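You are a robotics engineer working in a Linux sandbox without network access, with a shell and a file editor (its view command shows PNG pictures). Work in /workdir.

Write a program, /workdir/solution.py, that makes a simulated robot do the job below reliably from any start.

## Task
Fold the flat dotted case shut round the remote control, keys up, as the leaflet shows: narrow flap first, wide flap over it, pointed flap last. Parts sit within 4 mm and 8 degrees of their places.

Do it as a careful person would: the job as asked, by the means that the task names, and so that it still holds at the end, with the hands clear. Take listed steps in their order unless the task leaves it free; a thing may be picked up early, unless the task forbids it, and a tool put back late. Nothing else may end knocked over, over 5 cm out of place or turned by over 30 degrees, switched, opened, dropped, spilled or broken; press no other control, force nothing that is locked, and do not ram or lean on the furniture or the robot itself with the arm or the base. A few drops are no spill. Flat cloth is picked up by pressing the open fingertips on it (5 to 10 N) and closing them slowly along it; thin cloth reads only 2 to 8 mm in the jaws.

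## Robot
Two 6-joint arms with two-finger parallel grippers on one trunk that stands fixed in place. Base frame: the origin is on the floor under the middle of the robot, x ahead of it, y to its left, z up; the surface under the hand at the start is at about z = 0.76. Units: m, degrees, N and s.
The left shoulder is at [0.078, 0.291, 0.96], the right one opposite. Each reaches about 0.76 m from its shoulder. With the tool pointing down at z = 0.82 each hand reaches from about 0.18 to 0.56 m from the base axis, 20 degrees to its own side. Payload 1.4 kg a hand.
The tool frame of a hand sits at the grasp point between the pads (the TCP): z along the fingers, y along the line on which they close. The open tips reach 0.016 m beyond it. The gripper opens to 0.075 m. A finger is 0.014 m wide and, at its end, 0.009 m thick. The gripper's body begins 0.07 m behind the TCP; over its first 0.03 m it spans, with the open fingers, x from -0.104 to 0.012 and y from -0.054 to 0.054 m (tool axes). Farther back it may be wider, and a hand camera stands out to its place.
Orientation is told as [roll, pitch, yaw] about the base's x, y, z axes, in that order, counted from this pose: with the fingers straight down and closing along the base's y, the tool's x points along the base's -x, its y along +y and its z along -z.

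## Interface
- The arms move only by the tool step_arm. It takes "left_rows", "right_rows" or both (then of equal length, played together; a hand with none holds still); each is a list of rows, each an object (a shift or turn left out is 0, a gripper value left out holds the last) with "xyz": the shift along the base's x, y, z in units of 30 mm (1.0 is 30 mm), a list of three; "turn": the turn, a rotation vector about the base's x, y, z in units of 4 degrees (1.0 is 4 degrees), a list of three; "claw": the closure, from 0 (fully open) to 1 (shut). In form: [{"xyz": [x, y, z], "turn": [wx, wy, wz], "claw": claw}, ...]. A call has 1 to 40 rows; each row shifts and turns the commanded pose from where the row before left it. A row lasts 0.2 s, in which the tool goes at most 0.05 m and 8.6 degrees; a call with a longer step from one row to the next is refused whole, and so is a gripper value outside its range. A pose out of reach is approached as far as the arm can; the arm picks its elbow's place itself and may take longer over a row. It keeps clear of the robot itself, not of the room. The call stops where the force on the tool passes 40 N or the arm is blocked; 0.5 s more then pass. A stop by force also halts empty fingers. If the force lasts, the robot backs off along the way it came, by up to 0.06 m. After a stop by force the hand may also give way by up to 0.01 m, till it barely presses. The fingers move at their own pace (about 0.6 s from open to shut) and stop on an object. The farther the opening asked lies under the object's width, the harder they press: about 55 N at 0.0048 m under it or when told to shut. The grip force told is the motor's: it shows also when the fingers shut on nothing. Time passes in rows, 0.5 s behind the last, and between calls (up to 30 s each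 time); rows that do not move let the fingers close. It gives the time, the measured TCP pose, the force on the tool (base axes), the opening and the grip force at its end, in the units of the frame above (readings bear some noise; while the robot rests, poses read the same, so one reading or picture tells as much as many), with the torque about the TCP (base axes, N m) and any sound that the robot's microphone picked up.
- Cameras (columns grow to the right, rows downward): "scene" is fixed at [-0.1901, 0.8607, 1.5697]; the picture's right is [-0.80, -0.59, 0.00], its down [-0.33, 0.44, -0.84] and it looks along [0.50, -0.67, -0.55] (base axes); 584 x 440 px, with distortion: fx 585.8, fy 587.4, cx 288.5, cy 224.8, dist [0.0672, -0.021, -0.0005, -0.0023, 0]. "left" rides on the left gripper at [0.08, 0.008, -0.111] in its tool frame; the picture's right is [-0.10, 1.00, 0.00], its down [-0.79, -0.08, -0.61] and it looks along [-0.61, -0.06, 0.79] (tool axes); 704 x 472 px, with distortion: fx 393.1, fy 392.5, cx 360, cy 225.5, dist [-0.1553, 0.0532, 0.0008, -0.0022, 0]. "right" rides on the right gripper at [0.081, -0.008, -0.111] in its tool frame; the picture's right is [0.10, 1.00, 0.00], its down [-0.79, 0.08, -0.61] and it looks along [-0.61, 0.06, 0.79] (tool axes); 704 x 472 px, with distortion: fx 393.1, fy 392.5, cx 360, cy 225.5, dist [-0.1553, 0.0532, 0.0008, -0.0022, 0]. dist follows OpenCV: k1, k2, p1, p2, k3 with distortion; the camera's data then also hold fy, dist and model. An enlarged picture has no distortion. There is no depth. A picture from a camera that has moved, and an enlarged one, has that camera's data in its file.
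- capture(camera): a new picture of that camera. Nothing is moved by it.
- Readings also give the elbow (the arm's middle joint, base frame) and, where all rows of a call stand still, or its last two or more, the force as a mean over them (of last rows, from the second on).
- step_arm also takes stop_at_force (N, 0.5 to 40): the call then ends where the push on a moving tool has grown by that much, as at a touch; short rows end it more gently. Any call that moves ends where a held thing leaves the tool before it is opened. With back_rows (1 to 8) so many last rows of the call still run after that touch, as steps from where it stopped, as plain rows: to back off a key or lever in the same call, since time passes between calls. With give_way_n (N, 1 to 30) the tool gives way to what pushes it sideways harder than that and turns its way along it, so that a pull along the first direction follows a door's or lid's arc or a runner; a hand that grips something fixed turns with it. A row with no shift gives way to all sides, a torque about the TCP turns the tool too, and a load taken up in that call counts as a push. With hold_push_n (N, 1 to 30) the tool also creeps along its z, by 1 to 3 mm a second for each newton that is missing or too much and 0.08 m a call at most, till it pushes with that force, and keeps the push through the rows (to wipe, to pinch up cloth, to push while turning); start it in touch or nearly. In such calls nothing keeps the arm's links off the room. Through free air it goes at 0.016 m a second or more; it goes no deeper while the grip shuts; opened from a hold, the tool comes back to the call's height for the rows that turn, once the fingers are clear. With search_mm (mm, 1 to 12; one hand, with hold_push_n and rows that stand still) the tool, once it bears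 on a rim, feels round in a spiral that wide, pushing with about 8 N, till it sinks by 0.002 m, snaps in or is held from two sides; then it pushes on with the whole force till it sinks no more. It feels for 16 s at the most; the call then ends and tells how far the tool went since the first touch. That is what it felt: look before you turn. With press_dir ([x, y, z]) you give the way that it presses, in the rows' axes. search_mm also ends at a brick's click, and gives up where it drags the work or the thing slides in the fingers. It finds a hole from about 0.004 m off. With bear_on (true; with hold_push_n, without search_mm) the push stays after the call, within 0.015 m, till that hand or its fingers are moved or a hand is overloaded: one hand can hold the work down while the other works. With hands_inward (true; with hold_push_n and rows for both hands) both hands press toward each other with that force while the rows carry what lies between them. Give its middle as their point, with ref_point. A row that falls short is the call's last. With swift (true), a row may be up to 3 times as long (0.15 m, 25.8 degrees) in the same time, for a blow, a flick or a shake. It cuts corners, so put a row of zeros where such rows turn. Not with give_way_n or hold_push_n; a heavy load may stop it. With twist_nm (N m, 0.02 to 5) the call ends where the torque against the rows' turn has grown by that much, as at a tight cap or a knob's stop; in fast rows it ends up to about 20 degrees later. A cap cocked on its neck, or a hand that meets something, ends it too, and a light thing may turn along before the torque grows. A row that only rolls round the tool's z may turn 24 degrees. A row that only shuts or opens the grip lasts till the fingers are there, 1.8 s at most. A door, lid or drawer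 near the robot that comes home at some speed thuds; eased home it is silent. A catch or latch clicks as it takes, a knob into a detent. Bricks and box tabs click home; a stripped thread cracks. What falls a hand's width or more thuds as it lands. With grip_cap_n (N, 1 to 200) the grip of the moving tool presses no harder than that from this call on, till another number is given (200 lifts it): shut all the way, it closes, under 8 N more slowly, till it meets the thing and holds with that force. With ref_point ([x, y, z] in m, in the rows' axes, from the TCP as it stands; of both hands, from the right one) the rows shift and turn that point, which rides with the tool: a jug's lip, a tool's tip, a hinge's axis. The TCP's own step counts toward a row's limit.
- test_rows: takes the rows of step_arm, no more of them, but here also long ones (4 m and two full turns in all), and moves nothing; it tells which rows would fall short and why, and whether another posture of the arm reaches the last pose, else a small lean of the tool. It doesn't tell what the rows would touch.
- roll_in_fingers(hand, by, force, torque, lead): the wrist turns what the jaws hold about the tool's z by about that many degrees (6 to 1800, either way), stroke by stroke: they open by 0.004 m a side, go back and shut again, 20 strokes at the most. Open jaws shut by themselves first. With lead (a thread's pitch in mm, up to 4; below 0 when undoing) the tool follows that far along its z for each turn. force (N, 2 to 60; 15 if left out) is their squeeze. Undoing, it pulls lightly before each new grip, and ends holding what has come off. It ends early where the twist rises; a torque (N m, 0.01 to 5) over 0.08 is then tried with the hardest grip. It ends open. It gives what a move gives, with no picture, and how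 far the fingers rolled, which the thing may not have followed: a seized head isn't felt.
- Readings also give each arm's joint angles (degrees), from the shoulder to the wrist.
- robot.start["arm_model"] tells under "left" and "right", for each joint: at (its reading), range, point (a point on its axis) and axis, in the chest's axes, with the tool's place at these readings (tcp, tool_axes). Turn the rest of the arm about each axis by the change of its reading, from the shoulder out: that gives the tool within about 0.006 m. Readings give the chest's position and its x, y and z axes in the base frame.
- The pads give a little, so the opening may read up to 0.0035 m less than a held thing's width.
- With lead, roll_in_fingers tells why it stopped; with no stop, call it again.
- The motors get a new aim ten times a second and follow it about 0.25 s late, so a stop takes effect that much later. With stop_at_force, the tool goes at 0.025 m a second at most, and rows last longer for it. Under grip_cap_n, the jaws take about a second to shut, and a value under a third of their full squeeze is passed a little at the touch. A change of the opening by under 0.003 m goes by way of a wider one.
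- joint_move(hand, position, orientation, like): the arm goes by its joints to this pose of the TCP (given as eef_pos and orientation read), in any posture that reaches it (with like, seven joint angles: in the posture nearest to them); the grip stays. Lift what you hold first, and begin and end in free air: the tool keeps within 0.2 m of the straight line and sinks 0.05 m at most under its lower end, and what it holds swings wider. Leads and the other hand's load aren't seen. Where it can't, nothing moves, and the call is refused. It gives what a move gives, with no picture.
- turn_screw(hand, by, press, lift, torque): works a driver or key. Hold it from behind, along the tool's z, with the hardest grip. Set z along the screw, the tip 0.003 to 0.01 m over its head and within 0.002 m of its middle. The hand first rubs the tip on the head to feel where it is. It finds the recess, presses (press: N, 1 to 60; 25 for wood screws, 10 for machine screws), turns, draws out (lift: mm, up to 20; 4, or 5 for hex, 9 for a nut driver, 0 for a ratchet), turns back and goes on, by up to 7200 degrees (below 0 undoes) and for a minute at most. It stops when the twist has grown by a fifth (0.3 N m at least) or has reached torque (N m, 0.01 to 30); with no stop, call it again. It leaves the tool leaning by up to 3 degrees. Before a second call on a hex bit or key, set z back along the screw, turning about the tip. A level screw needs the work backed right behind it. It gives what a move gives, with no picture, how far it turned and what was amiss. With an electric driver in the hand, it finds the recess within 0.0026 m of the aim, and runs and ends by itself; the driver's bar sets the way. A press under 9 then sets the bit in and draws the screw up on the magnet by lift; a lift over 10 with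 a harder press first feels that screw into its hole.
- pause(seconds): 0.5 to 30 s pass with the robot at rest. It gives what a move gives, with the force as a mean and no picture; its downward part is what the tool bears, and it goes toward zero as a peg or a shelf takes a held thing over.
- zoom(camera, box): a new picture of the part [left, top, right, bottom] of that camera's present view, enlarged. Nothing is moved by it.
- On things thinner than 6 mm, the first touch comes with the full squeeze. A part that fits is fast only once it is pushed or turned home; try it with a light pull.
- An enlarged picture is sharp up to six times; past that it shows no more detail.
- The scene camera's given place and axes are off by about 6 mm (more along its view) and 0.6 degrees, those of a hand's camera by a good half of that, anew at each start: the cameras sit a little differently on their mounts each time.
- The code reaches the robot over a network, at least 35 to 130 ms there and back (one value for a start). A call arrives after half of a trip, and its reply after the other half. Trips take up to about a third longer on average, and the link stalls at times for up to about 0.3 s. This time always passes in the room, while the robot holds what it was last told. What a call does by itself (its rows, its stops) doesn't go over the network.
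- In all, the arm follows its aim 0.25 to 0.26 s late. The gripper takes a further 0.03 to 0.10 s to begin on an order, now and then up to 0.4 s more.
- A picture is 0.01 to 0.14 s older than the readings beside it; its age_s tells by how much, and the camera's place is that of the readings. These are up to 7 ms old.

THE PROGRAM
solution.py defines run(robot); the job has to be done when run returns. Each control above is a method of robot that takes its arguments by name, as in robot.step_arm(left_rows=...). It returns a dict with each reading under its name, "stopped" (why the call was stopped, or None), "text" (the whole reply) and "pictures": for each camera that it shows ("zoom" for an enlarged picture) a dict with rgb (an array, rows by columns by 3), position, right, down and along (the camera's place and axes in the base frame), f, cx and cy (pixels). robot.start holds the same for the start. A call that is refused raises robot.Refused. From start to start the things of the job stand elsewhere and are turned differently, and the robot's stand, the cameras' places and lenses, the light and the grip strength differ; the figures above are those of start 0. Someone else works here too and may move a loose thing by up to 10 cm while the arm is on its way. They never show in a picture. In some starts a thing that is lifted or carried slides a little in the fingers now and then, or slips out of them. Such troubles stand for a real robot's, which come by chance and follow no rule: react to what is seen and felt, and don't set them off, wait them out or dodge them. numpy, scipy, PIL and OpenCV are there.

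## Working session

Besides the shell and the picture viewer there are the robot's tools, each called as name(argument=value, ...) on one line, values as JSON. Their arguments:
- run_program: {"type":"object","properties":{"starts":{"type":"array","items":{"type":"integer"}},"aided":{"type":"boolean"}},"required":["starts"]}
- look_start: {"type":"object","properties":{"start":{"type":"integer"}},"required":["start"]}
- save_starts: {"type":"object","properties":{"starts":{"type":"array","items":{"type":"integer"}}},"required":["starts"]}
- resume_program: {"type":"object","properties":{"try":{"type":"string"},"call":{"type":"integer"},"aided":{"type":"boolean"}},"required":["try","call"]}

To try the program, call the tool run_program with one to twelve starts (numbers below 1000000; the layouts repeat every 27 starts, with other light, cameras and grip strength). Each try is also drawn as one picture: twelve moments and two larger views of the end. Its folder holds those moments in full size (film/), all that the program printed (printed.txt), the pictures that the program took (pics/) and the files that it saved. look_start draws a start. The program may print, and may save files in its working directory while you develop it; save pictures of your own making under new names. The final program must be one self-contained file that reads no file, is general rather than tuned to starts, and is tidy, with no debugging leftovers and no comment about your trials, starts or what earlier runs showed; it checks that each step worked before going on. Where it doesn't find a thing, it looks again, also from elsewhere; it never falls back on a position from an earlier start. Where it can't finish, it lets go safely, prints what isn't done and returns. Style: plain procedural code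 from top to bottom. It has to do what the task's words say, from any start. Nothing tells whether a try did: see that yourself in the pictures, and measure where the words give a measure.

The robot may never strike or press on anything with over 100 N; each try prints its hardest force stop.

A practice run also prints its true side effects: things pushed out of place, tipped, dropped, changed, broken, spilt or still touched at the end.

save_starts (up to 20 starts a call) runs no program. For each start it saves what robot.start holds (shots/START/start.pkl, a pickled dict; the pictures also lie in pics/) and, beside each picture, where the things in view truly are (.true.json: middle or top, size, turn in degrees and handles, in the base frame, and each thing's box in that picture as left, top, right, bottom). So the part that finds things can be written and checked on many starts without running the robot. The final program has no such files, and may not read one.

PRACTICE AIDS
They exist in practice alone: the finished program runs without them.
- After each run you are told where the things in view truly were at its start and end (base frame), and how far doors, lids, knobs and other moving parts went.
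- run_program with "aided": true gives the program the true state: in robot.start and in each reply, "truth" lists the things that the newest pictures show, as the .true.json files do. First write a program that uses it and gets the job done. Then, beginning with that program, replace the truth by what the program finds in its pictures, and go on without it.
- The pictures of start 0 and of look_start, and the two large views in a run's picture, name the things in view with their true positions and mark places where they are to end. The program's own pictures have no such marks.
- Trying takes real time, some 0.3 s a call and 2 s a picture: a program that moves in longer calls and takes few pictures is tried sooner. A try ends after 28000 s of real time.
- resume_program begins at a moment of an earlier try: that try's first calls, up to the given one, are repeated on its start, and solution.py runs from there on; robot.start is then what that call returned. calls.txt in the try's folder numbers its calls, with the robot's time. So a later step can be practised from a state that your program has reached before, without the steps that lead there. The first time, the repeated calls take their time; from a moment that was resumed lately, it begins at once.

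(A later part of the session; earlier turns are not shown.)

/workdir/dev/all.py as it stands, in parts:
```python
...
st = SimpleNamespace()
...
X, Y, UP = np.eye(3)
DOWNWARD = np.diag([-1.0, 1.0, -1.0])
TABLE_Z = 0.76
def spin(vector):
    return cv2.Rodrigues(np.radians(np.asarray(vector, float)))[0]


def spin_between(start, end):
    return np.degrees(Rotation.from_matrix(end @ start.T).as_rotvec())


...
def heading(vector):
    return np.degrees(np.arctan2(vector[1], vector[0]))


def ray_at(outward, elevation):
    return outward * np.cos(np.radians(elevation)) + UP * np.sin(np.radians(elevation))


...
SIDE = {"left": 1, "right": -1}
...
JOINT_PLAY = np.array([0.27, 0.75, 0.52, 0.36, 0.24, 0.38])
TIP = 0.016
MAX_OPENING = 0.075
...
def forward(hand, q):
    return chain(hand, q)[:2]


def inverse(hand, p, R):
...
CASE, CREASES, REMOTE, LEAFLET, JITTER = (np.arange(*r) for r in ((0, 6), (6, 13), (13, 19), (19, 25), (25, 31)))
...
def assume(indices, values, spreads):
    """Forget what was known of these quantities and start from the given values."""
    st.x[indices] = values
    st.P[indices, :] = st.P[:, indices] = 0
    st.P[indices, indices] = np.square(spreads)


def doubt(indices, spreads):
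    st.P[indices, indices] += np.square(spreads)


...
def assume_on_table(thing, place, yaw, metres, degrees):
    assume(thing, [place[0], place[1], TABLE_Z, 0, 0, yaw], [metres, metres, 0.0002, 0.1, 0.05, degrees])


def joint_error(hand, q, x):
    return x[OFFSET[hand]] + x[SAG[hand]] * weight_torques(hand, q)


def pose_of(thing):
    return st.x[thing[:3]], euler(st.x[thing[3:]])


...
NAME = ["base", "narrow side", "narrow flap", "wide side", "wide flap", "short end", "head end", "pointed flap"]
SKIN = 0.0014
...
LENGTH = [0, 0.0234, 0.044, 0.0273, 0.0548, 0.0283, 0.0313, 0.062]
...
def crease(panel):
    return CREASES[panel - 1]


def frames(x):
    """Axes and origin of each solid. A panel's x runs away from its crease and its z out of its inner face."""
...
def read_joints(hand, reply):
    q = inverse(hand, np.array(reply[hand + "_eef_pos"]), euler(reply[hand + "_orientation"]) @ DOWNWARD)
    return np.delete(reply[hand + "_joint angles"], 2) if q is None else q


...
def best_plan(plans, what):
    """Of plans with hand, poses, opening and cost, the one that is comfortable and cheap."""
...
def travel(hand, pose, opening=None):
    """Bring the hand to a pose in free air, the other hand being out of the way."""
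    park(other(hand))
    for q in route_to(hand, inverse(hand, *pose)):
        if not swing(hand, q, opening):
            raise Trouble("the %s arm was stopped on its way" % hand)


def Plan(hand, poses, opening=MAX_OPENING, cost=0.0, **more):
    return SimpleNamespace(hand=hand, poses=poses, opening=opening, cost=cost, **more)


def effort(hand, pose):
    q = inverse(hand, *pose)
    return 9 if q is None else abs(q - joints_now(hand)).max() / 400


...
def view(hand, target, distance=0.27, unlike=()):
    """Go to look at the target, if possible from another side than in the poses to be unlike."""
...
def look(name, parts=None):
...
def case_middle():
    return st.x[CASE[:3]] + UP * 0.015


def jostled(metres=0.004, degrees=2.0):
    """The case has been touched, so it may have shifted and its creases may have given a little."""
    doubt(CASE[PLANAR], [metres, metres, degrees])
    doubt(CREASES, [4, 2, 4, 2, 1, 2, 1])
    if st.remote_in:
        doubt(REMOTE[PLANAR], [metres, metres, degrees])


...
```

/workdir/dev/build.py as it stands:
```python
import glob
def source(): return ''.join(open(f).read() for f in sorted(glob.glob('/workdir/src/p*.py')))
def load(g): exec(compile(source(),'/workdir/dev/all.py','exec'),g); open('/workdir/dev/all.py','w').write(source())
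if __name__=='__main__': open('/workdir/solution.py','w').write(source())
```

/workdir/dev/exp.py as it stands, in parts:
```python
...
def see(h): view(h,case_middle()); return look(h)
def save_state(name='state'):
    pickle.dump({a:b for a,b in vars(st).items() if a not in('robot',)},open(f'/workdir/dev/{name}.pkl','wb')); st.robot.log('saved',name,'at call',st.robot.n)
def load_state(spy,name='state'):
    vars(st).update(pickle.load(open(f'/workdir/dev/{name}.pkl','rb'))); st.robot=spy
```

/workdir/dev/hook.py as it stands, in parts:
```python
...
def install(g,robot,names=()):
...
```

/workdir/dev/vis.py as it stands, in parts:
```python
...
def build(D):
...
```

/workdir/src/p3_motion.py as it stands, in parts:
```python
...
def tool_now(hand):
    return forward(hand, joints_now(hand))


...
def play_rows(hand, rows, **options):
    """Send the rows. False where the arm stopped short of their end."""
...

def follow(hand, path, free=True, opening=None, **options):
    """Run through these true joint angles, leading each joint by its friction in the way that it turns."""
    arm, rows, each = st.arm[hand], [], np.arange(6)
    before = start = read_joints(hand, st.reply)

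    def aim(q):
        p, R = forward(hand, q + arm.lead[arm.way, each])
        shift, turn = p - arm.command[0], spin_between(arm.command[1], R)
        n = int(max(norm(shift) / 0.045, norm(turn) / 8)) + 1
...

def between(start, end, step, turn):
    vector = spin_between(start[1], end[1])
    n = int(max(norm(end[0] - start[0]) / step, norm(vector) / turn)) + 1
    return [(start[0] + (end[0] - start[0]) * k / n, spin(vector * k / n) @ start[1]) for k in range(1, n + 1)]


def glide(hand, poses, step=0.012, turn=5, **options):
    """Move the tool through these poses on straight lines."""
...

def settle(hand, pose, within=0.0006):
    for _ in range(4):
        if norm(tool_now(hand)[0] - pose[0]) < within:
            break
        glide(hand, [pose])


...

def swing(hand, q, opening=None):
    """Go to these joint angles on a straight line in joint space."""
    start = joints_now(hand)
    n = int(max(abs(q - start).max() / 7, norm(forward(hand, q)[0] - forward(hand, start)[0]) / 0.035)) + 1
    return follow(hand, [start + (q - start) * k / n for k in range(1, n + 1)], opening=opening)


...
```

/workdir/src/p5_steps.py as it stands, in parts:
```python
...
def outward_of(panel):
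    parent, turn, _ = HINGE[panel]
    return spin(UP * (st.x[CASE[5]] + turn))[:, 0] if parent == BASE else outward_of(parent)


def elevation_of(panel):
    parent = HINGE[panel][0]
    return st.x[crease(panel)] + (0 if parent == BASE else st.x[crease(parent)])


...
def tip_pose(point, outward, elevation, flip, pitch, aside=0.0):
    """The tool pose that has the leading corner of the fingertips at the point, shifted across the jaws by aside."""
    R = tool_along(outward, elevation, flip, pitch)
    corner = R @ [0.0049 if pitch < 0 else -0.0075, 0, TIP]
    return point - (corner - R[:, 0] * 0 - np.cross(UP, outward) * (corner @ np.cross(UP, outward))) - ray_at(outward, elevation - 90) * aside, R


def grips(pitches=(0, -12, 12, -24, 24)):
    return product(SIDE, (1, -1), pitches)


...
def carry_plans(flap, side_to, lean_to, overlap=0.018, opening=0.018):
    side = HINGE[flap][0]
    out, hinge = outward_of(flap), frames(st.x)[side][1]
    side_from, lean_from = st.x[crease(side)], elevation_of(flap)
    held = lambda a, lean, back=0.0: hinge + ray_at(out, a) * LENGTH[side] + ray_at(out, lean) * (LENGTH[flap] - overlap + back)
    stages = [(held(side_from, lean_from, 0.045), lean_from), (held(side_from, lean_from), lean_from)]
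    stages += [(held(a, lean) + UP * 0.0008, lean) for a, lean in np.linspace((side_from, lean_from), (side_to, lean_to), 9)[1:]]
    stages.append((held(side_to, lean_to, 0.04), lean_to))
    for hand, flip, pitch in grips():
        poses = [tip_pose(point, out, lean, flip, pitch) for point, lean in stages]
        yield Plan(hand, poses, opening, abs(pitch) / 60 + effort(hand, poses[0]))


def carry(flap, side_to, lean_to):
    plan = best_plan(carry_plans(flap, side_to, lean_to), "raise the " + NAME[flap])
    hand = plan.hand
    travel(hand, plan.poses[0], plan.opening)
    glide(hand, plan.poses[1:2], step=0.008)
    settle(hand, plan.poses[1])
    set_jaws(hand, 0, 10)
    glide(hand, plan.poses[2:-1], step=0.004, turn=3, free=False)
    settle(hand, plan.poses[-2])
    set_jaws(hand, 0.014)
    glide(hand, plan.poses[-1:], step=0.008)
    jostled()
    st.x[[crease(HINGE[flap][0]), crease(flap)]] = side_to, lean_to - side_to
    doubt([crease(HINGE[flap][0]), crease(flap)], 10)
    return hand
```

View /tmp/m.png

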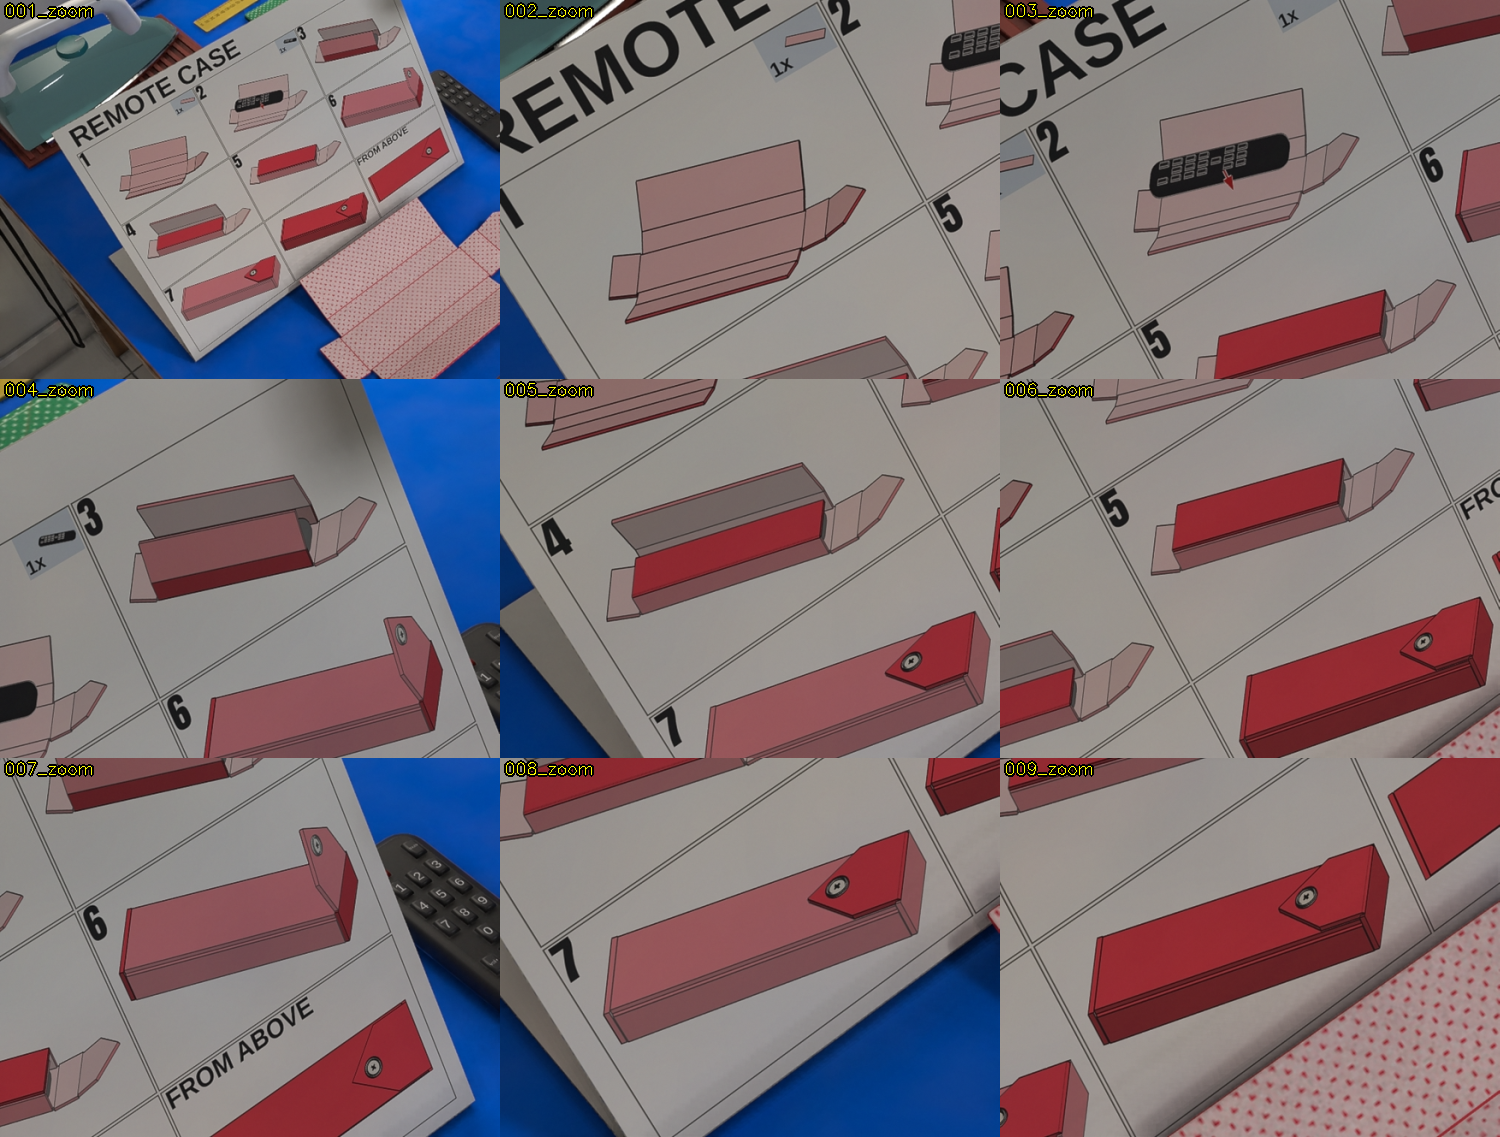

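```bash
cd /workdir && python3 - <<'EOF'
import re
s=open('src/p3_motion.py').read()
a=s.index('def follow('); b=s.index('def between(')
s=s[:a]+'''def rows_to(hand, q):
    """Rows that take the commanded pose to these joint readings."""
    arm = st.arm[hand]
    p, R = forward(hand, q)
    shift, turn = p - arm.command[0], spin_between(arm.command[1], R)
    n = int(max(norm(shift) / 0.045, norm(turn) / 8)) + 1
    arm.command = p, R
    return [{"xyz": list(shift / n / 0.03), "turn": list(turn / n / 4)} for _ in range(n)]


def reading_for(hand, q):
    return q - joint_error(hand, q - joint_error(hand, q, st.x), st.x)


def follow(hand, path, free=True, opening=None, **options):
    """Run through these true joint angles, leading each joint by its friction in the way that it turns."""
    arm, rows, each = st.arm[hand], [], np.arange(6)
    before = start = read_joints(hand, st.reply)
    for q in path:
        q = reading_for(hand, q)
        way = np.where(abs(q - before) > 0.02, q > before, arm.way)
        if ((way != arm.way) & (abs(q - before) > 0.12)).any() and len(path) > 1:
            rows += rows_to(hand, before + arm.lead[way, each])
        rows += rows_to(hand, q + arm.lead[way, each])
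        arm.way, before = way, q
    if opening is not None:
        rows[0]["claw"] = claw_for(opening)
    done = play_rows(hand, rows + [{}], **options)
    if done and free:
        miss = (read_joints(hand, st.reply) - before) * (abs(before - start) > 1)
        arm.lead[arm.way, each] -= 0.25 * miss.clip(-0.5, 0.5)
        arm.lead = arm.lead.clip([-JOINT_PLAY - 0.7, JOINT_PLAY - 0.7], [-JOINT_PLAY + 0.7, JOINT_PLAY + 0.7])
    return done


'''+s[b:]
a=s.index('def settle('); b=s.index('def swing(')
s=s[:a]+'''def settle(hand, pose, within=0.0013):
    """Nudge the joints that are off until the tool is at the pose."""
    arm, goal = st.arm[hand], reading_for(hand, inverse(hand, *pose))
    for _ in range(3):
        if norm(tool_now(hand)[0] - pose[0]) < within:
            break
        miss = goal - read_joints(hand, st.reply)
        nudge = np.sign(miss) * (abs(miss) > 0.1) * 0.7 * (arm.lead[1] - arm.lead[0]) / 2
        play_rows(hand, rows_to(hand, goal + arm.lead.mean(0) + nudge) + [{}])


def claw_for(opening):
    return float(np.clip(1 - opening / MAX_OPENING, 0, 1))


def set_jaws(hand, opening, force=200):
    play_rows(hand, [{"claw": claw_for(opening)}] * (5 if force < 200 else 2), grip_cap_n=force)


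'''+s[b:]
open('src/p3_motion.py','w').write(s)
s=open('src/p5_steps.py').read()
s=s.rstrip()+'''


TIP_CORNERS = np.array([(a, b, TIP) for a in (0.0049, -0.0075) for b in (0.003, -0.003)])
FINGER_CORNERS = np.array([(a, b, -0.014) for a in (0.007, -0.0295) for b in (0.0065, -0.0065)])


def push_plans(panel, end, under, bite=0.002, turns=(0, 1, -1), last=0.0):
    """Ways of turning a panel to that elevation with the shut fingers, their tips staying under its rim by so much."""
    out, hinge, start = outward_of(panel), frames(st.x)[panel][1], elevation_of(panel)
    along = np.cross(UP, out)
    for turn, lean, pitch in product(turns, (-10, 0, 10, 20, 30), (0, -15, 15, -30, 30)):
        R = spin(along * lean) @ spin(out * pitch) @ spin(UP * (heading(out) + 90 * turn)) @ DOWNWARD
        tips, above = TIP_CORNERS @ R.T, FINGER_CORNERS @ R.T
        front = tips[(tips @ out).argmin()]
        edge = above[(above @ out).argmin()] - front
        face = np.degrees(np.arctan2(edge[2], edge @ out))
        if face > max(start - 5, 95):
            continue

        def touch(angle, gap):
            normal = ray_at(out, max(angle, face) - 90)
            point = hinge + ray_at(out, angle) * LENGTH[panel] + ray_at(out, angle - 90) * SKIN
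            p = point - ray_at(out, max(angle, face)) * under - front + along * ((front - tips.mean(0)) @ along)
            p += normal * (gap - ((tips - front) @ normal).min())
            return p + UP * max(0, TABLE_Z + 0.0007 - p[2] - tips[:, 2].min())

        angles = np.linspace(start, end, int((end - start) / 10) + 2)
        points = [touch(start, 0.012) + UP * 0.05, touch(start, 0.012), touch(start, 0.005)]
        points += [touch(angle, -gap) for angle, gap in zip(angles, np.interp(angles, (start, start + 15, end), (0, bite, last)))]
        points += [touch(end, 0.008), touch(end, 0.012) + UP * 0.04]
        for hand in SIDE:
            poses = [(point, R) for point in points]
            yield Plan(hand, poses, 0.0, abs(pitch) / 60 + abs(face - (80 if start < 80 else 90)) / 60 + effort(hand, poses[0]))


def push(panel, end, under, **how):
    plan = best_plan(push_plans(panel, end, under, **how), "fold the " + NAME[panel])
    hand = plan.hand
    travel(hand, plan.poses[0], 0.0)
    look(hand)
    plan = min((p for p in push_plans(panel, end, under, **how) if p.hand == hand), key=lambda p: norm(spin_between(p.poses[0][1], plan.poses[0][1])))
    glide(hand, plan.poses[1:3], step=0.008)
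    settle(hand, plan.poses[2])
    glide(hand, plan.poses[3:-2], step=0.004, free=False)
    glide(hand, plan.poses[-2:], step=0.008)
    jostled()
    st.x[crease(panel)] += end - elevation_of(panel)
    doubt(crease(panel), 10)
    return hand


def squeeze_plans():
    across = pose_of(CASE)[1][:, 1]
    bulge = [0.027 + LENGTH[side] * max(0, np.cos(np.radians(st.x[crease(side)]))) for side in (WIDE_SIDE, NARROW_SIDE)]
    middle = st.x[CASE[:3]] + across * (bulge[0] - bulge[1]) / 2
    for hand, flip, pitch in grips():
        poses = [tip_pose(middle + UP * height, across, 90, flip, pitch) for height in (0.11, 0.045, 0.008, 0.11)]
        yield Plan(hand, poses, MAX_OPENING, abs(pitch) / 60 + effort(hand, poses[0]))


def squeeze():
    plan = best_plan(squeeze_plans(), "squeeze the sides")
    hand = plan.hand
    travel(hand, plan.poses[0], MAX_OPENING)
    glide(hand, plan.poses[1:2], step=0.008)
    settle(hand, plan.poses[1])
    glide(hand, plan.poses[2:3], step=0.005, free=False)
    set_jaws(hand, 0, 10)
    set_jaws(hand, MAX_OPENING)
    glide(hand, plan.poses[3:])
    jostled()
    st.x[[crease(NARROW_SIDE), crease(WIDE_SIDE)]] = 90
    return hand
'''
open('src/p5_steps.py','w').write(s)
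EOF
cat > solution.py <<'EOF'
import sys,pickle; sys.path.insert(0,'/workdir/dev')
import build,hook
build.load(globals()); exec(open('/workdir/dev/exp.py').read())
def run(robot):
    spy=hook.install(globals(),robot,['push','squeeze','carry'])
    load_state(spy,'state2'); spy.verbose=1
    assume_on_table(LEAFLET,[0.735,-0.08],-40,0.005,1); st.present.append(LEAFLET_BODY)
    see(squeeze())
    see(push(NARROW_FLAP,182,0.014,bite=0))
    see(push(WIDE_FLAP,183,0.016,bite=0))
    save_state('state3')
    see(push(SHORT_END,90,0.005,bite=0.003,last=0.003))
    see(push(POINTED_FLAP,80,0.012,turns=(1,-1)))
    save_state('state4')
    see(carry(POINTED_FLAP,90,105))
    see(push(HEAD_END,90,0.006,bite=0.002,last=0.002))
    see(push(POINTED_FLAP,184,0.022,bite=0))
EOF
```

```text
(no output)
```

resume_program(try="runs/016_start23", call=112, aided=true)

```text
start 23: the program ran to its end; ended at 405 s after 84 calls; force stops 0; side effects: none; picture: runs/019_start23/film.png
truly, at the start (base frame, m): red dotted remote case middle [0.462, 0.016, 0.762], turned -120.0 degrees; remote control middle [0.442, -0.285, 0.769], turned -177.0 degrees; remote case pointed flap middle [0.389, -0.11, 0.78], turned to 14.0 degrees (shut 90.0, open 0.0); remote case head end middle [0.408, -0.078, 0.765], turned to 13.5 degrees (shut 90.0, open 0.0); remote case narrow flap middle [0.402, 0.051, 0.777], turned to 13.9 degrees (shut 90.0, open 0.0); remote case narrow side middle [0.429, 0.035, 0.764], turned to 13.1 degrees (shut 90.0, open 0.0); remote case wide side middle [0.497, -0.005, 0.765], turned to 12.7 degrees (shut 90.0, open 0.0); remote case wide flap middle [0.53, -0.024, 0.78], turned to 13.9 degrees (shut 90.0, open 0.0); remote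 case short end middle [0.516, 0.108, 0.765], turned to 14.0 degrees (shut 90.0, open 0.0); yellow striped lining middle [0.07, -0.464, 0.78]; pressing board middle [0.069, -0.458, 0.768], turned -135.0 degrees
truly, at the end (base frame, m): red dotted remote case middle [0.4, -0.06, 0.762], turned -140.0 degrees; remote control middle [0.397, -0.059, 0.772], turned -50.0 degrees; remote case wide flap middle [0.408, -0.069, 0.792], turned to 105.0 degrees (shut 90.0, open 0.0); remote case wide side middle [0.422, -0.085, 0.774], turned to 64.0 degrees (shut 90.0, open 0.0); remote case head end middle [0.317, -0.13, 0.762], turned to 0.6 degrees (shut 90.0, open 0.0); remote case narrow flap middle [0.374, -0.029, 0.786], turned to 103.1 degrees (shut 90.0, open 0.0); remote case narrow side middle [0.376, -0.031, 0.764], turned to 11.4 degrees (shut 90.0, open 0.0); remote case pointed flap middle [0.287, -0.155, 0.767], turned to 12.2 degrees (shut 90.0, open 0.0); remote case short end middle [0.472, 0.0, 0.776], turned to 90.4 degrees (shut 90.0, open 0.0); leaflet middle [0.735, -0.08, 0.893], turned -130.0 degrees; finished green remote cover middle [0.715, -0.411, 0.765]; red dotted remote cover middle [0.361, -0.571, 0.831]
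truly, parts that move: remote case pointed flap turns from 90 (shut) to 0 (open) degrees: 14 at the start, 12.2 to 14 on the way, 12.2 at the end; remote case head end turns from 90 (shut) to 0 (open) degrees: 13.5 at the start, 0.6 to 13.5 on the way, 0.6 at the end; remote case narrow flap turns from 90 (shut) to 0 (open) degrees: 13.9 at the start, 13.6 to 105 on the way, 103.1 at the end; remote case narrow side turns from 90 (shut) to 0 (open) degrees: 13.1 at the start, 2 to 59 on the way, 11.4 at the end; remote case wide side turns from 90 (shut) to 0 (open) degrees: 12.7 at the start, 2.4 to 105 on the way, 64 at the end; remote case wide flap turns from 90 (shut) to 0 (open) degrees: 13.9 at the start, 12.7 to 105 on the way, 105 at the end; remote case short end turns from 90 (shut) to 0 (open) degrees: 14 at the start, 13.8 to 90.5 on the way, 90.4 at the end; sewing machine turns from 0 (shut) to 48 (open) degrees: -0 at the start, -0 to -0 on the way, -0 at the end
```

```bash
cd /workdir && dev/L | cut -c1-170
```

```text
/workdir/runs/019_start23
#0 > squeeze 
   plan squeeze the sides: right ease 1.74 cost 0.29 q [36. 35. 80. 54. 89. -6.]
  #1 r 8 T 59 51 67 28 14 8 13 c 400,-54,762,-139,t0 r 1,0,4,0,t0 F [-0. -1. -0.] w 75.0
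  #2 r 11 T 59 51 67 28 14 8 13 c 400,-54,762,-139,t0 r 1,0,4,0,t0 F [ 0. -0.  0.] w 75.0
  #3 r 2 T 59 51 67 28 14 8 13 c 400,-54,762,-139,t0 r 1,0,4,0,t0 F [-1.  0.  0.] w 75.0
  #4 r 2 T 59 51 67 28 14 8 13 c 400,-54,762,-139,t0 r 1,0,4,0,t0 F [ 0. -1. -0.] w 75.0
  #5 r 9 T 4 105 101 22 14 8 13 c 404,-58,762,-140,t0 r 2,-1,4,0,t0 F [-1.  1.  2.] w 75.0
  #6 r 5 T 5 105 105 24 14 8 13 c 404,-58,762,-140,t0 r 2,-3,4,-1,t0 F [-1.  1.  5.] w 73.6
  #7 r 2 T 5 105 105 24 14 8 13 c 404,-58,762,-140,t0 r 2,-3,4,-1,t0 F [-1.  0.  6.] w 73.6
  #8 r 11 T 13 105 105 24 14 8 13 c 404,-58,762,-140,t0 r 2,-3,4,0,t0 F [ 1.  0. -0.] w 75.0
  #9 r 7 T 13 105 105 24 14 8 13 c 404,-58,762,-140,t0 r 2,-3,4,0,t0 F [ 1. -0.  0.] w 75.0
#10 look r 0.85 n87 E 88 36 106 22 13 9 14 c 407,-49,-139 r 1.3,-3.4,3.8,0.4 | T 13 105 105 24 14 8 13 c 404,-58,762,-140,t0 r 2,-3,4,0,t0
#10 > push 2 182 0.014 {'bite': 0}
   plan fold the narrow flap: left ease 1.60 cost 0.24 q [ 50.  36.  80.  54.  90. -89.]
  #11 r 12 T 13 105 105 24 14 8 13 c 404,-58,762,-140,t0 r 2,-3,4,0,t0 F [ 0.  0. -0.] w 75.0
  #12 l 30 T 13 105 105 24 14 8 13 c 404,-58,762,-140,t0 r 2,-3,4,0,t0 F [-1.  1. -0.] w 0.2
#13 look l 0.57 n37 E 88 36 106 22 13 9 14 c 407,-49,-139 r 1.3,-3.4,3.8,0.4 | T 13 105 105 24 14 8 13 c 404,-58,762,-140,t0 r 2,-3,4,0,t0
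  #14 l 11 T 13 105 104 23 14 8 13 c 404,-58,762,-140,t0 r 2,-3,4,0,t0 F [-0.  1. -0.] w 0.2
  #15 l 2 T 13 105 103 23 14 8 13 c 404,-58,762,-140,t0 r 2,-3,4,0,t0 F [-0.  0.  1.] w 0.2
  #16 l 2 T 13 105 103 23 14 8 13 c 404,-58,762,-140,t0 r 2,-3,4,0,t0 F [1. 0. 1.] w 0.2
  #17 l 15 T 13 105 44 95 14 8 13 c 404,-58,762,-140,t0 r 2,-3,4,0,t0 F [-1.  1.  0.] w 0.2
  #18 l 9 T 13 105 44 90 14 8 13 c 404,-58,762,-140,t0 r 2,-3,4,0,t0 F [ 0.  0. -0.] w 0.2
  #19 l 4 T 13 105 44 90 14 8 13 c 404,-58,762,-140,t0 r 2,-3,4,0,t0 F [ 1. -1. -0.] w 74.8
  #20 l 10 T 13 105 44 90 14 8 13 c 404,-58,762,-140,t0 r 2,-3,4,0,t0 F [ 1. -0.  0.] w 74.8
  #21 l 4 T 13 105 44 90 14 8 13 c 404,-58,762,-140,t0 r 2,-3,4,0,t0 F [-1.  1.  1.] w 74.8
#22 look l 0.31 n22 E 88 94 106 22 13 9 14 c 407,-49,-139 r 1.3,-3.4,3.8,0.4 | T 13 105 44 90 14 8 13 c 404,-58,762,-140,t0 r 2,-3,4,0,t0
#22 > push 4 183 0.016 {'bite': 0}
   plan fold the wide flap: left ease 1.46 cost 0.34 q [ 50.  44.  64.  62.  90. -89.]
  #23 l 10 T 13 105 44 90 14 8 13 c 404,-58,762,-140,t0 r 2,-3,4,0,t0 F [ 1. -1.  0.] w 0.0
#24 look l 0.50 n17 E 88 94 106 22 13 9 14 c 407,-49,-139 r 1.3,-3.4,3.8,0.4 | T 13 105 44 90 14 8 13 c 404,-58,762,-140,t0 r 2,-3,4,0,t0
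  #25 l 11 T 13 105 44 96 14 8 13 c 404,-58,762,-140,t0 r 2,-3,4,0,t0 F [ 0. -2.  0.] w 0.0
  #26 l 2 T 13 105 44 96 14 8 13 c 404,-58,762,-140,t0 r 2,-3,4,0,t0 F [-0.  0. -1.] w 0.0
  #27 l 2 T 13 105 44 96 14 8 13 c 404,-58,762,-140,t0 r 2,-3,4,0,t0 F [ 0. -0.  0.] w 0.0
  #28 l 16 T 12 105 44 98 14 8 13 c 404,-58,762,-140,t0 r 2,-3,4,0,t0 F [-0.  0. -0.] w 0.0
  #29 l 9 T 12 103 44 98 14 8 13 c 404,-58,762,-140,t0 r 2,-3,4,0,t0 F [-1. -1. -1.] w 0.0
  #30 l 10 T 12 103 44 98 14 8 13 c 404,-58,762,-140,t0 r 2,-3,4,0,t0 F [-0. -0. -0.] w 74.6
#31 look l 0.46 n51 E 88 94 106 77 13 9 14 c 407,-49,-139 r 1.3,-3.4,3.8,0.4 | T 12 103 44 98 14 8 13 c 404,-58,762,-140,t0 r 2,-3,4,0,t0
saved state3 at call 31
#31 > push 5 90 0.005 {'bite': 0.003, 'last': 0.003}
   plan fold the short end: left ease 1.23 cost 0.48 q [ 27.  65.  39.  65.  75. -20.]
  #32 l 9 T 12 103 44 98 14 8 13 c 404,-58,762,-140,t0 r 2,-3,4,0,t0 F [-2.  1.  0.] w 0.0
#33 look l 0.19 n19 E 88 94 106 77 13 9 14 c 407,-49,-139 r 1.3,-3.4,3.8,0.4 | T 12 103 44 98 14 8 13 c 404,-58,762,-140,t0 r 2,-3,4,0,t0
  #34 l 11 T 12 103 44 98 14 8 13 c 404,-58,762,-140,t0 r 2,-3,4,0,t0 F [ 2. -0.  1.] w 0.0
  #35 l 2 T 12 103 44 98 14 8 13 c 404,-58,762,-140,t0 r 2,-3,4,0,t0 F [-1. -0.  0.] w 0.0
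  #36 l 2 T 12 103 44 98 14 8 13 c 404,-58,762,-140,t0 r 2,-3,4,0,t0 F [-1.  0.  2.] w 0.0
  #37 l 2 T 12 103 44 98 14 8 13 c 404,-58,762,-140,t0 r 2,-3,4,0,t0 F [0. 0. 0.] w 0.0
  #38 l 20 T 12 103 44 98 89 6 13 c 397,-63,762,-140,t0 r 2,-3,4,0,t0 F [ 1. -1.  0.] w 0.0
  #39 l 11 T 12 103 44 98 90 6 13 c 397,-63,762,-140,t0 r 2,-3,4,0,t0 F [-2.  1. -0.] w 0.0
  #40 l 9 T 12 103 44 98 90 6 13 c 397,-63,762,-140,t0 r 2,-3,4,0,t0 F [ 2. -0. -0.] w 75.1
#41 look l 0.12 n10 E 88 94 106 77 90 9 14 c 407,-49,-139 r 1.3,-3.4,3.8,0.4 | T 12 103 44 98 90 6 13 c 397,-63,762,-140,t0 r 2,-3,4,0,t0
#41 > push 7 80 0.012 {'turns': (1, -1)}
   plan fold the pointed flap: right ease 1.25 cost 0.59 q [  9.   5. 138.  37.  72.  56.]
  #42 l 14 T 12 103 44 98 90 6 13 c 397,-63,762,-140,t0 r 2,-3,4,0,t0 F [ 0.  0. -0.] w 75.1
  #43 r 14 T 12 103 44 98 90 6 13 c 397,-63,762,-140,t0 r 2,-3,4,0,t0 F [ 0.  0. -0.] w 0.0
#44 look r 0.38 n40 E 88 94 106 77 90 9 14 c 407,-49,-139 r 1.3,-3.4,3.8,0.4 | T 12 103 44 98 90 6 13 c 397,-63,762,-140,t0 r 2,-3,4,0,t0
  #45 r 10 T 12 103 44 98 90 1 12 c 397,-63,762,-140,t0 r 2,-3,4,0,t0 F [-0.  0.  0.] w 0.0
  #46 r 2 T 12 103 44 98 90 1 12 c 397,-63,762,-140,t0 r 2,-3,4,0,t0 F [1. 1. 0.] w 0.0
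  #47 r 22 T 12 103 44 98 90 1 12 c 397,-63,762,-140,t0 r 2,-3,4,0,t0 F [0. 1. 0.] w 0.0
  #48 r 10 T 12 103 44 98 90 1 12 c 397,-63,762,-140,t0 r 2,-3,4,0,t0 F [-0.  1. -0.] w 0.0
  #49 r 8 T 12 103 44 98 90 1 12 c 397,-63,762,-140,t0 r 2,-3,4,0,t0 F [-1. -1.  0.] w 74.8
#50 look r 0.18 n20 E 88 94 106 77 90 9 71 c 407,-49,-139 r 1.3,-3.4,3.8,0.4 | T 12 103 44 98 90 1 12 c 397,-63,762,-140,t0 r 2,-3,4,0,t0
saved state4 at call 50
#50 > carry 7 90 105 
   plan raise the pointed flap: left ease 1.23 cost 0.62 q [ 66.  46.  67.  47. 106.  12.]
  #51 r 15 T 12 103 44 98 90 1 12 c 397,-63,762,-140,t0 r 2,-3,4,0,t0 F [ 1. -1. -0.] w 74.8
  #52 l 24 T 12 103 44 98 90 1 12 c 397,-63,762,-140,t0 r 2,-3,4,0,t0 F [ 0.  0. -0.] w 18.3
  #53 l 8 T 12 103 44 98 90 1 12 c 397,-63,762,-140,t0 r 2,-3,4,0,t0 F [-0. -0.  0.] w 18.3
  #54 l 2 T 12 103 44 98 90 1 12 c 397,-63,762,-140,t0 r 2,-3,4,0,t0 F [-1.  1.  0.] w 18.3
  #55 l 2 T 12 103 44 98 90 1 12 c 397,-63,762,-140,t0 r 2,-3,4,0,t0 F [-1.  2. -0.] w 18.3
  #56 l 5 T 12 103 44 98 90 1 12 c 397,-63,762,-140,t0 r 2,-3,4,0,t0 F [ 0.  1. -0.] w 0.9
  #57 l 23 T 12 103 44 98 90 1 12 c 397,-63,762,-140,t0 r 2,-3,4,0,t0 F [-0. -0. -1.] w 0.9
  #58 l 2 T 12 103 44 98 90 1 12 c 397,-63,762,-140,t0 r 2,-3,4,0,t0 F [ 1. -0.  0.] w 0.9
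  #59 l 2 T 12 103 44 98 90 1 12 c 397,-63,762,-140,t0 r 2,-3,4,0,t0 F [-1. -0. -1.] w 14.0
  #60 l 7 T 12 103 44 98 90 1 12 c 397,-63,762,-140,t0 r 2,-3,4,0,t0 F [-0. -0. -1.] w 14.0
  #61 l 6 T 12 103 44 98 90 1 12 c 397,-63,762,-140,t0 r 2,-3,4,0,t0 F [ 0. -1. -0.] w 74.7
#62 look l 0.13 n14 E 88 94 106 77 90 90 15 c 407,-49,-139 r 1.3,-3.4,3.8,0.4 | T 12 103 44 98 90 1 12 c 397,-63,762,-140,t0 r 2,-3,4,0,t0
#62 > push 6 90 0.006 {'bite': 0.002, 'last': 0.002}
   plan fold the head end: right ease 1.17 cost 0.22 q [ 42.   8. 127.  35.  90. -89.]
  #63 l 14 T 12 103 44 98 90 1 12 c 397,-63,762,-140,t0 r 2,-3,4,0,t0 F [ 0.  0. -1.] w 74.7
  #64 r 22 T 12 103 44 98 90 1 12 c 397,-63,762,-140,t0 r 2,-3,4,0,t0 F [-1.  0.  0.] w 0.0
#65 look r 0.16 n10 E 88 94 106 77 90 90 15 c 407,-49,-139 r 1.3,-3.4,3.8,0.4 | T 12 103 44 98 90 1 12 c 397,-63,762,-140,t0 r 2,-3,4,0,t0
  #66 r 10 T 12 103 44 100 90 1 12 c 397,-63,762,-140,t0 r 1,-3,4,0,t0 F [-1. -1.  0.] w 0.0
  #67 r 2 T 12 103 44 100 90 1 12 c 398,-62,762,-140,t0 r 2,-3,4,0,t0 F [-0. -0. -1.] w 0.0
  #68 r 2 T 12 103 44 100 90 1 12 c 398,-62,762,-140,t0 r 2,-3,4,0,t0 F [-0. -1. -1.] w 0.0
  #69 r 2 T 12 103 44 100 90 1 12 c 398,-62,762,-140,t0 r 2,-3,4,0,t0 F [-0. -0.  0.] w 0.0
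  #70 r 4 T 12 103 44 101 90 1 12 c 400,-60,762,-140,t0 r 2,-3,4,0,t0 F [-2. -1. -0.] w 0.0
  #71 r 10 T 12 103 44 101 90 1 12 c 400,-60,762,-140,t0 r 2,-3,4,0,t0 F [ 0. -0. -1.] w 0.0
  #72 r 4 T 12 103 44 101 90 1 12 c 400,-60,762,-140,t0 r 2,-3,4,0,t0 F [ 1.  0. -0.] w 75.1
  #73 r 14 T 12 103 44 101 90 1 12 c 400,-60,762,-140,t0 r 2,-3,4,0,t0 F [-0. -0. -0.] w 75.1
  #74 r 4 T 12 103 44 101 90 1 12 c 400,-60,762,-140,t0 r 2,-3,4,0,t0 F [-0. -0.  0.] w 75.1
#75 look r 0.71 n60 E 88 94 104 81 91 74 25 c 412,-59,-139 r -1.2,-13.5,3.8,0.3 | T 12 103 44 101 90 1 12 c 400,-60,762,-140,t0 r 2,-3,4,0,t0
#75 > push 7 184 0.022 {'bite': 0}
   plan fold the pointed flap: right ease 1.02 cost 0.15 q [ 40.   3. 122.  46.  90. -91.]
  #76 r 4 T 12 103 44 101 90 1 12 c 400,-60,762,-140,t0 r 2,-3,4,0,t0 F [ 2.  1. -0.] w 0.1
  #77 r 14 T 12 103 44 101 90 1 12 c 400,-60,762,-140,t0 r 2,-3,4,0,t0 F [0. 1. 1.] w 0.1
  #78 r 4 T 12 103 44 101 90 1 12 c 400,-60,762,-140,t0 r 2,-3,4,0,t0 F [ 0. -0.  0.] w 0.1
#79 look r 0.41 n39 E 88 94 104 81 91 74 25 c 412,-59,-139 r -1.2,-13.5,3.8,0.3 | T 12 103 44 101 90 1 12 c 400,-60,762,-140,t0 r 2,-3,4,0,t0
  #80 r 11 T 12 103 44 101 90 1 12 c 400,-60,762,-140,t0 r 2,-3,4,0,t0 F [-0.  0.  0.] w 0.1
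  #81 r 21 T 12 103 63 105 90 1 12 c 400,-60,762,-140,t0 r 2,-3,4,0,t0 F [-1.  2.  2.] w 0.1
  #82 r 9 T 11 103 64 105 90 1 12 c 400,-60,762,-140,t0 r 2,-3,4,0,t0 F [-0. -0. -0.] w 0.1
  #83 r 10 T 11 103 64 105 90 1 12 c 400,-60,762,-140,t0 r 2,-3,4,0,t0 F [1. 0. 1.] w 74.7
#84 look r 0.72 n65 E 83 93 107 81 91 74 108 c 408,-50,-139 r 1.4,-4.4,3.8,0.4 | T 11 103 64 105 90 1 12 c 400,-60,762,-140,t0 r 2,-3,4,0,t0
```

```bash
cd /workdir && python3 - <<'EOF'
s=open('src/p5_steps.py').read()
old=s[s.index("    stages += [(held(a, lean) + UP * 0.0008"):s.index("    stages.append((held(side_to")]
s=s.replace(old,'''    stages += [(held(a, lean) + UP * np.interp(a, (50, 70), (0.0005, -0.002)), lean)
               for a, lean in np.linspace((side_from, lean_from), (side_to, lean_to), 9)[1:]]
''')
s=s.replace('''    settle(hand, plan.poses[-2])
    set_jaws(hand, 0.014)''','''    set_jaws(hand, 0.014)''')
open('src/p5_steps.py','w').write(s)
EOF
cat >> dev/exp.py <<'EOF'
def sync(h):
    assume(CREASES,st.robot.angles(),[2]*7); jostled(0.003,1); r=see(h)
    if r.share<0.75: view(h,case_middle(),0.27,[tool_now(h)]); r=look(h)
    return r
EOF
cat > solution.py <<'EOF'
import sys,pickle; sys.path.insert(0,'/workdir/dev')
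import build,hook
build.load(globals()); exec(open('/workdir/dev/exp.py').read())
def run(robot):
    spy=hook.install(globals(),robot,['push','squeeze','carry','scoop'])
    load_state(spy,'state'); spy.verbose=1
    assume_on_table(LEAFLET,[0.735,-0.08],-40,0.005,1); st.present.append(LEAFLET_BODY)
    sync('right')
    sync(push(NARROW_FLAP,75,0.010))
    sync(carry(NARROW_FLAP,90,110))
    sync(push(WIDE_FLAP,75,0.010,turns=(0,)))
    sync(carry(WIDE_FLAP,90,100))
    sync(squeeze())
    sync(push(NARROW_FLAP,182,0.014,bite=0))
    sync(push(WIDE_FLAP,183,0.016,bite=0))
    save_state('state3')
    sync(push(SHORT_END,90,0.005,bite=0.003,last=0.003))
    sync(push(POINTED_FLAP,80,0.012,turns=(1,-1)))
    save_state('state4')
    sync(carry(POINTED_FLAP,90,105))
    sync(push(HEAD_END,90,0.006,bite=0.002,last=0.002))
    sync(push(POINTED_FLAP,184,0.022,bite=0))
EOF
```

```text
(no output)
```

resume_program(try="runs/016_start23", call=60, aided=true)

```text
start 23: the program crashed; ended at 367 s after 109 calls; force stops 0; side effects: none; picture: runs/020_start23/film.png
truly, at the start (base frame, m): red dotted remote case middle [0.462, 0.016, 0.762], turned -120.0 degrees; remote control middle [0.442, -0.285, 0.769], turned -177.0 degrees; remote case pointed flap middle [0.389, -0.11, 0.78], turned to 14.0 degrees (shut 90.0, open 0.0); remote case head end middle [0.408, -0.078, 0.765], turned to 13.5 degrees (shut 90.0, open 0.0); remote case narrow flap middle [0.402, 0.051, 0.777], turned to 13.9 degrees (shut 90.0, open 0.0); remote case narrow side middle [0.429, 0.035, 0.764], turned to 13.1 degrees (shut 90.0, open 0.0); remote case wide side middle [0.497, -0.005, 0.765], turned to 12.7 degrees (shut 90.0, open 0.0); remote case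 wide flap middle [0.53, -0.024, 0.78], turned to 13.9 degrees (shut 90.0, open 0.0); remote case short end middle [0.516, 0.108, 0.765], turned to 14.0 degrees (shut 90.0, open 0.0); yellow striped lining middle [0.07, -0.464, 0.78]; pressing board middle [0.069, -0.458, 0.768], turned -135.0 degrees
truly, at the end (base frame, m): red dotted remote case middle [0.377, -0.022, 0.762], turned -141.0 degrees; remote control middle [0.379, -0.027, 0.772], turned -51.0 degrees; remote case narrow flap middle [0.377, -0.022, 0.783], turned to 82.2 degrees (shut 90.0, open 0.0); remote case narrow side middle [0.362, -0.003, 0.773], turned to 101.1 degrees (shut 90.0, open 0.0); remote case wide flap middle [0.401, -0.051, 0.793], turned to 105.0 degrees (shut 90.0, open 0.0); remote case wide side middle [0.403, -0.053, 0.766], turned to 18.4 degrees (shut 90.0, open 0.0); remote case head end middle [0.293, -0.091, 0.764], turned to 7.7 degrees (shut 90.0, open 0.0); remote case short end middle [0.46, 0.045, 0.765], turned to 13.9 degrees (shut 90.0, open 0.0); remote case pointed flap middle [0.264, -0.115, 0.774], turned to 12.8 degrees (shut 90.0, open 0.0); leaflet middle [0.734, -0.079, 0.893], turned -130.0 degrees
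truly, parts that move: remote case pointed flap turns from 90 (shut) to 0 (open) degrees: 14 at the start, 12.8 to 14 on the way, 12.8 at the end; remote case head end turns from 90 (shut) to 0 (open) degrees: 13.5 at the start, 7.7 to 13.5 on the way, 7.7 at the end; remote case narrow flap turns from 90 (shut) to 0 (open) degrees: 13.9 at the start, 13.6 to 83.7 on the way, 82.2 at the end; remote case narrow side turns from 90 (shut) to 0 (open) degrees: 13.1 at the start, 4.6 to 101.1 on the way, 101.1 at the end; remote case wide side turns from 90 (shut) to 0 (open) degrees: 12.7 at the start, -0.7 to 27.8 on the way, 18.4 at the end; remote case wide flap turns from 90 (shut) to 0 (open) degrees: 13.9 at the start, 13.5 to 105 on the way, 105 at the end; remote case short end turns from 90 (shut) to 0 (open) degrees: 14 at the start, 13.8 to 14 on the way, 13.9 at the end; sewing machine turns from 0 (shut) to 48 (open) degrees: -0 at the start, -0 to -0 on the way, -0 at the end
Traceback (most recent call last):
  File "solution.py", line 20, in run
    sync(carry(POINTED_FLAP,90,105))
         ~~~~~^^^^^^^^^^^^^^^^^^^^^
  File "/workdir/dev/hook.py", line 37, in w
    r=f(*a,**k)
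  File "/workdir/dev/all.py", line 852, in carry
    plan = best_plan(carry_plans(flap, side_to, lean_to), "raise the " + NAME[flap])
  File "/workdir/dev/hook.py", line 44, in best_plan
    p=bp(plans,what)
  File "/workdir/dev/all.py", line 688, in best_plan
    raise Trouble("no hand can reach to " + what)
<run_path>.Trouble: no hand can reach to raise the pointed flap
```

```bash
cd /workdir && cat > dev/C <<'EOF'
#!/usr/bin/env python3
# compact log: drop move lines whose true state did not change
import sys,subprocess,re
t=subprocess.run(['/workdir/dev/L']+sys.argv[1:2],capture_output=True,text=True).stdout
last=None
for l in t.split('\n'):
    m=re.match(r'  #(\d+) ([lr]) (\d+) (T.*) F (.*)',l)
    if m:
        if m.group(4)==last: continue
        last=m.group(4)
    print(l.split(' | ')[0] if ' look ' in l and len(sys.argv)<3 else l)
EOF
chmod +x dev/C; dev/C
```

```text
/workdir/runs/020_start23
  #1 r 2 T 7 14 7 14 14 11 14 c 402,-57,762,-140,t0 r 2,-1,4,0,t0 F [ 0. -0.  0.] w 75.0
#2 look r 0.92 n174 E 7 14 6 15 13 11 14 c 407,-49,-139 r 0.6,-1.6,3.1,0.2
#2 > push 2 75 0.01 
   plan fold the narrow flap: right ease 1.13 cost 0.17 q [ 60.  47.  74.  62.  99. -71.]
#4 look r 0.68 n54 E 8 14 6 15 13 11 14 c 405,-48,-139 r 0.6,-1.5,3.1,0.1
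  #9 r 16 T 6 67 7 14 14 11 14 c 403,-57,762,-141,t0 r 2,-0,4,0,t0 F [ 1.  1. -1.] w 0.1
  #10 r 9 T 6 68 7 14 14 11 14 c 403,-57,762,-141,t0 r 2,-0,4,0,t0 F [ 0.  0. -0.] w 0.1
#12 look r 0.84 n182 E 7 66 6 15 14 10 13 c 406,-49,-139 r 0.8,-1.5,3.2,-0.0
#12 > carry 2 90 110 
   plan raise the narrow flap: right ease 1.76 cost 0.36 q [ 53.  41.  81.  50. 109.   9.]
  #16 r 5 T 5 68 6 14 14 11 14 c 402,-57,762,-141,t0 r 2,-1,4,0,t0 F [-1. -1.  1.] w 2.8
  #17 r 18 T 56 54 4 14 14 11 13 c 409,-67,762,-141,t1 r 1,-1,4,0,t1 F [-1. -0. -1.] w 2.8
  #18 r 2 T 56 54 3 14 14 10 13 c 409,-67,762,-141,t0 r 1,-1,4,0,t0 F [-1.  2. -0.] w 13.8
#21 look r 0.84 n168 E 56 52 3 13 13 10 13 c 412,-57,-139 r 0.7,-1.9,3.2,0.0
#21 > push 4 75 0.01 {'turns': (0,)}
   plan fold the wide flap: right ease 0.28 cost 0.81 q [  5.  36. 101.  22.  65.  61.]
#25 look r 0.96 n68 E 56 52 3 12 13 10 13 c 411,-57,-139 r 0.7,-1.8,3.2,0.0
  #30 r 22 T 55 54 2 72 14 10 13 c 408,-65,762,-141,t0 r 2,-1,4,0,t0 F [2. 0. 1.] w 0.1
  #31 r 9 T 55 54 2 73 14 10 13 c 408,-65,762,-141,t0 r 2,-1,4,0,t0 F [ 0.  0. -1.] w 0.1
#33 look r 0.79 n132 E 55 55 2 72 14 9 14 c 411,-57,-140 r 1.0,0.6,3.2,0.3
#33 > carry 4 90 100 
   plan raise the wide flap: right ease 1.32 cost 0.35 q [ 19.  46.  68.  60.  71. -19.]
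  #39 r 5 T 55 53 1 73 14 10 13 c 409,-66,762,-141,t0 r 2,-1,4,0,t0 F [-1.  0.  0.] w 2.9
  #40 r 20 T 55 53 26 67 14 10 13 c 399,-52,765,-142,t7 r 1,-3,7,0,t7 F [1. 0. 0.] w 2.9
  #41 r 2 T 56 54 28 70 14 9 13 c 399,-52,762,-142,t0 r 2,-2,4,0,t0 F [ 1. -0. -0.] w 13.9
#44 look r 0.17 n33 E 56 54 28 70 14 9 13 c 411,-57,-140 r 1.0,0.6,3.2,0.3
#46 look r 0.70 n129 E 55 55 28 70 14 9 13 c 402,-45,-140 r 1.2,13.7,3.2,-0.9
#46 > squeeze 
   plan squeeze the sides: right ease 1.72 cost 0.31 q [36. 35. 79. 54. 89. -3.]
  #48 r 11 T 56 54 -0 102 14 9 13 c 399,-52,762,-142,t0 r 2,-2,4,0,t0 F [-1.  0.  6.] w 74.5
  #49 r 2 T 56 54 -0 102 14 9 13 c 399,-52,762,-142,t0 r 2,-1,4,0,t0 F [-2. -0.  6.] w 74.5
  #52 r 11 T 56 54 -1 105 14 9 13 c 399,-52,762,-142,t0 r 2,-1,4,0,t0 F [-6.  0. 22.] w 74.0
  #53 r 5 T 77 69 0 105 14 9 13 c 399,-51,762,-142,t0 r 2,-1,4,0,t0 F [-3. -4. 21.] w 0.0
  #54 r 2 T 100 84 0 36 14 9 13 c 388,-36,762,-141,t0 r 1,4,4,-1,t0 F [ 3. -2. 15.] w 75.0
  #55 r 11 T 101 82 0 35 14 9 13 c 387,-34,762,-141,t0 r 2,4,4,0,t0 F [-1.  0. -1.] w 75.0
#57 look r 0.40 n64 E 101 82 0 35 14 9 13 c 402,-45,-140 r 1.2,13.7,3.2,-0.9
#59 look r 0.34 n63 E 101 82 0 35 14 9 13 c 402,-45,-140 r 1.2,13.7,3.2,-0.9
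#59 > push 2 182 0.014 {'bite': 0}
   plan fold the narrow flap: left ease 1.50 cost 0.24 q [ 50.  42.  74.  54.  90. -90.]
#62 look l 0.14 n11 E 101 82 0 35 14 9 13 c 402,-45,-140 r 1.2,13.7,3.2,-0.9
#67 look l 0.22 n32 E 101 82 0 35 14 9 13 c 402,-45,-140 r 1.2,13.7,3.2,-0.9
#69 look l 0.39 n60 E 101 82 0 35 14 9 13 c 402,-45,-140 r 1.2,13.7,3.2,-0.9
#69 > push 4 183 0.016 {'bite': 0}
   plan fold the wide flap: right ease 1.03 cost 0.49 q [ 18.  42.  78.  49.  75. -19.]
#72 look r 0.37 n53 E 101 82 0 35 14 9 13 c 402,-45,-140 r 1.2,13.7,3.2,-0.9
  #76 r 39 T 101 82 -0 105 14 8 13 c 380,-25,762,-140,t0 r 2,5,4,-1,t0 F [ 0. -1.  2.] w 0.0
  #77 r 11 T 101 82 1 105 14 8 13 c 378,-22,762,-141,t0 r 2,5,4,0,t0 F [-0. -0. -0.] w 0.0
  #78 r 4 T 101 82 18 105 14 8 13 c 377,-22,762,-141,t0 r 2,5,4,0,t0 F [-0. -0. -1.] w 74.5
#81 look r 0.26 n37 E 101 82 1 105 14 8 13 c 402,-45,-140 r 1.2,13.7,3.2,-0.9
#83 look r 0.19 n32 E 101 82 1 105 14 8 13 c 402,-45,-140 r 1.2,13.7,3.2,-0.9
saved state3 at call 83
#83 > push 5 90 0.005 {'bite': 0.003, 'last': 0.003}
   plan fold the short end: left ease 1.73 cost 0.53 q [20. 59. 55. 58. 74. 62.]
#86 look l 0.12 n8 E 101 82 1 105 14 8 13 c 402,-45,-140 r 1.2,13.7,3.2,-0.9
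#94 look l 0.21 n40 E 101 82 18 105 14 8 13 c 402,-45,-140 r 1.2,13.7,3.2,-0.9
#96 look l 0.13 n25 E 101 82 18 105 14 8 13 c 402,-45,-140 r 1.2,13.7,3.2,-0.9
#96 > push 7 80 0.012 {'turns': (1, -1)}
   plan fold the pointed flap: right ease 1.03 cost 0.72 q [  0.  13. 140.  33.  55.  43.]
#99 look r 0.27 n38 E 101 82 18 105 14 8 13 c 402,-45,-140 r 1.2,13.7,3.2,-0.9
#107 look r 0.27 n34 E 101 82 18 105 14 8 13 c 402,-45,-140 r 1.2,13.7,3.2,-0.9
#109 look r 0.37 n68 E 101 82 18 105 14 8 13 c 402,-45,-140 r 1.2,13.7,3.2,-0.9
saved state4 at call 109
#109 > carry 7 90 105 
```

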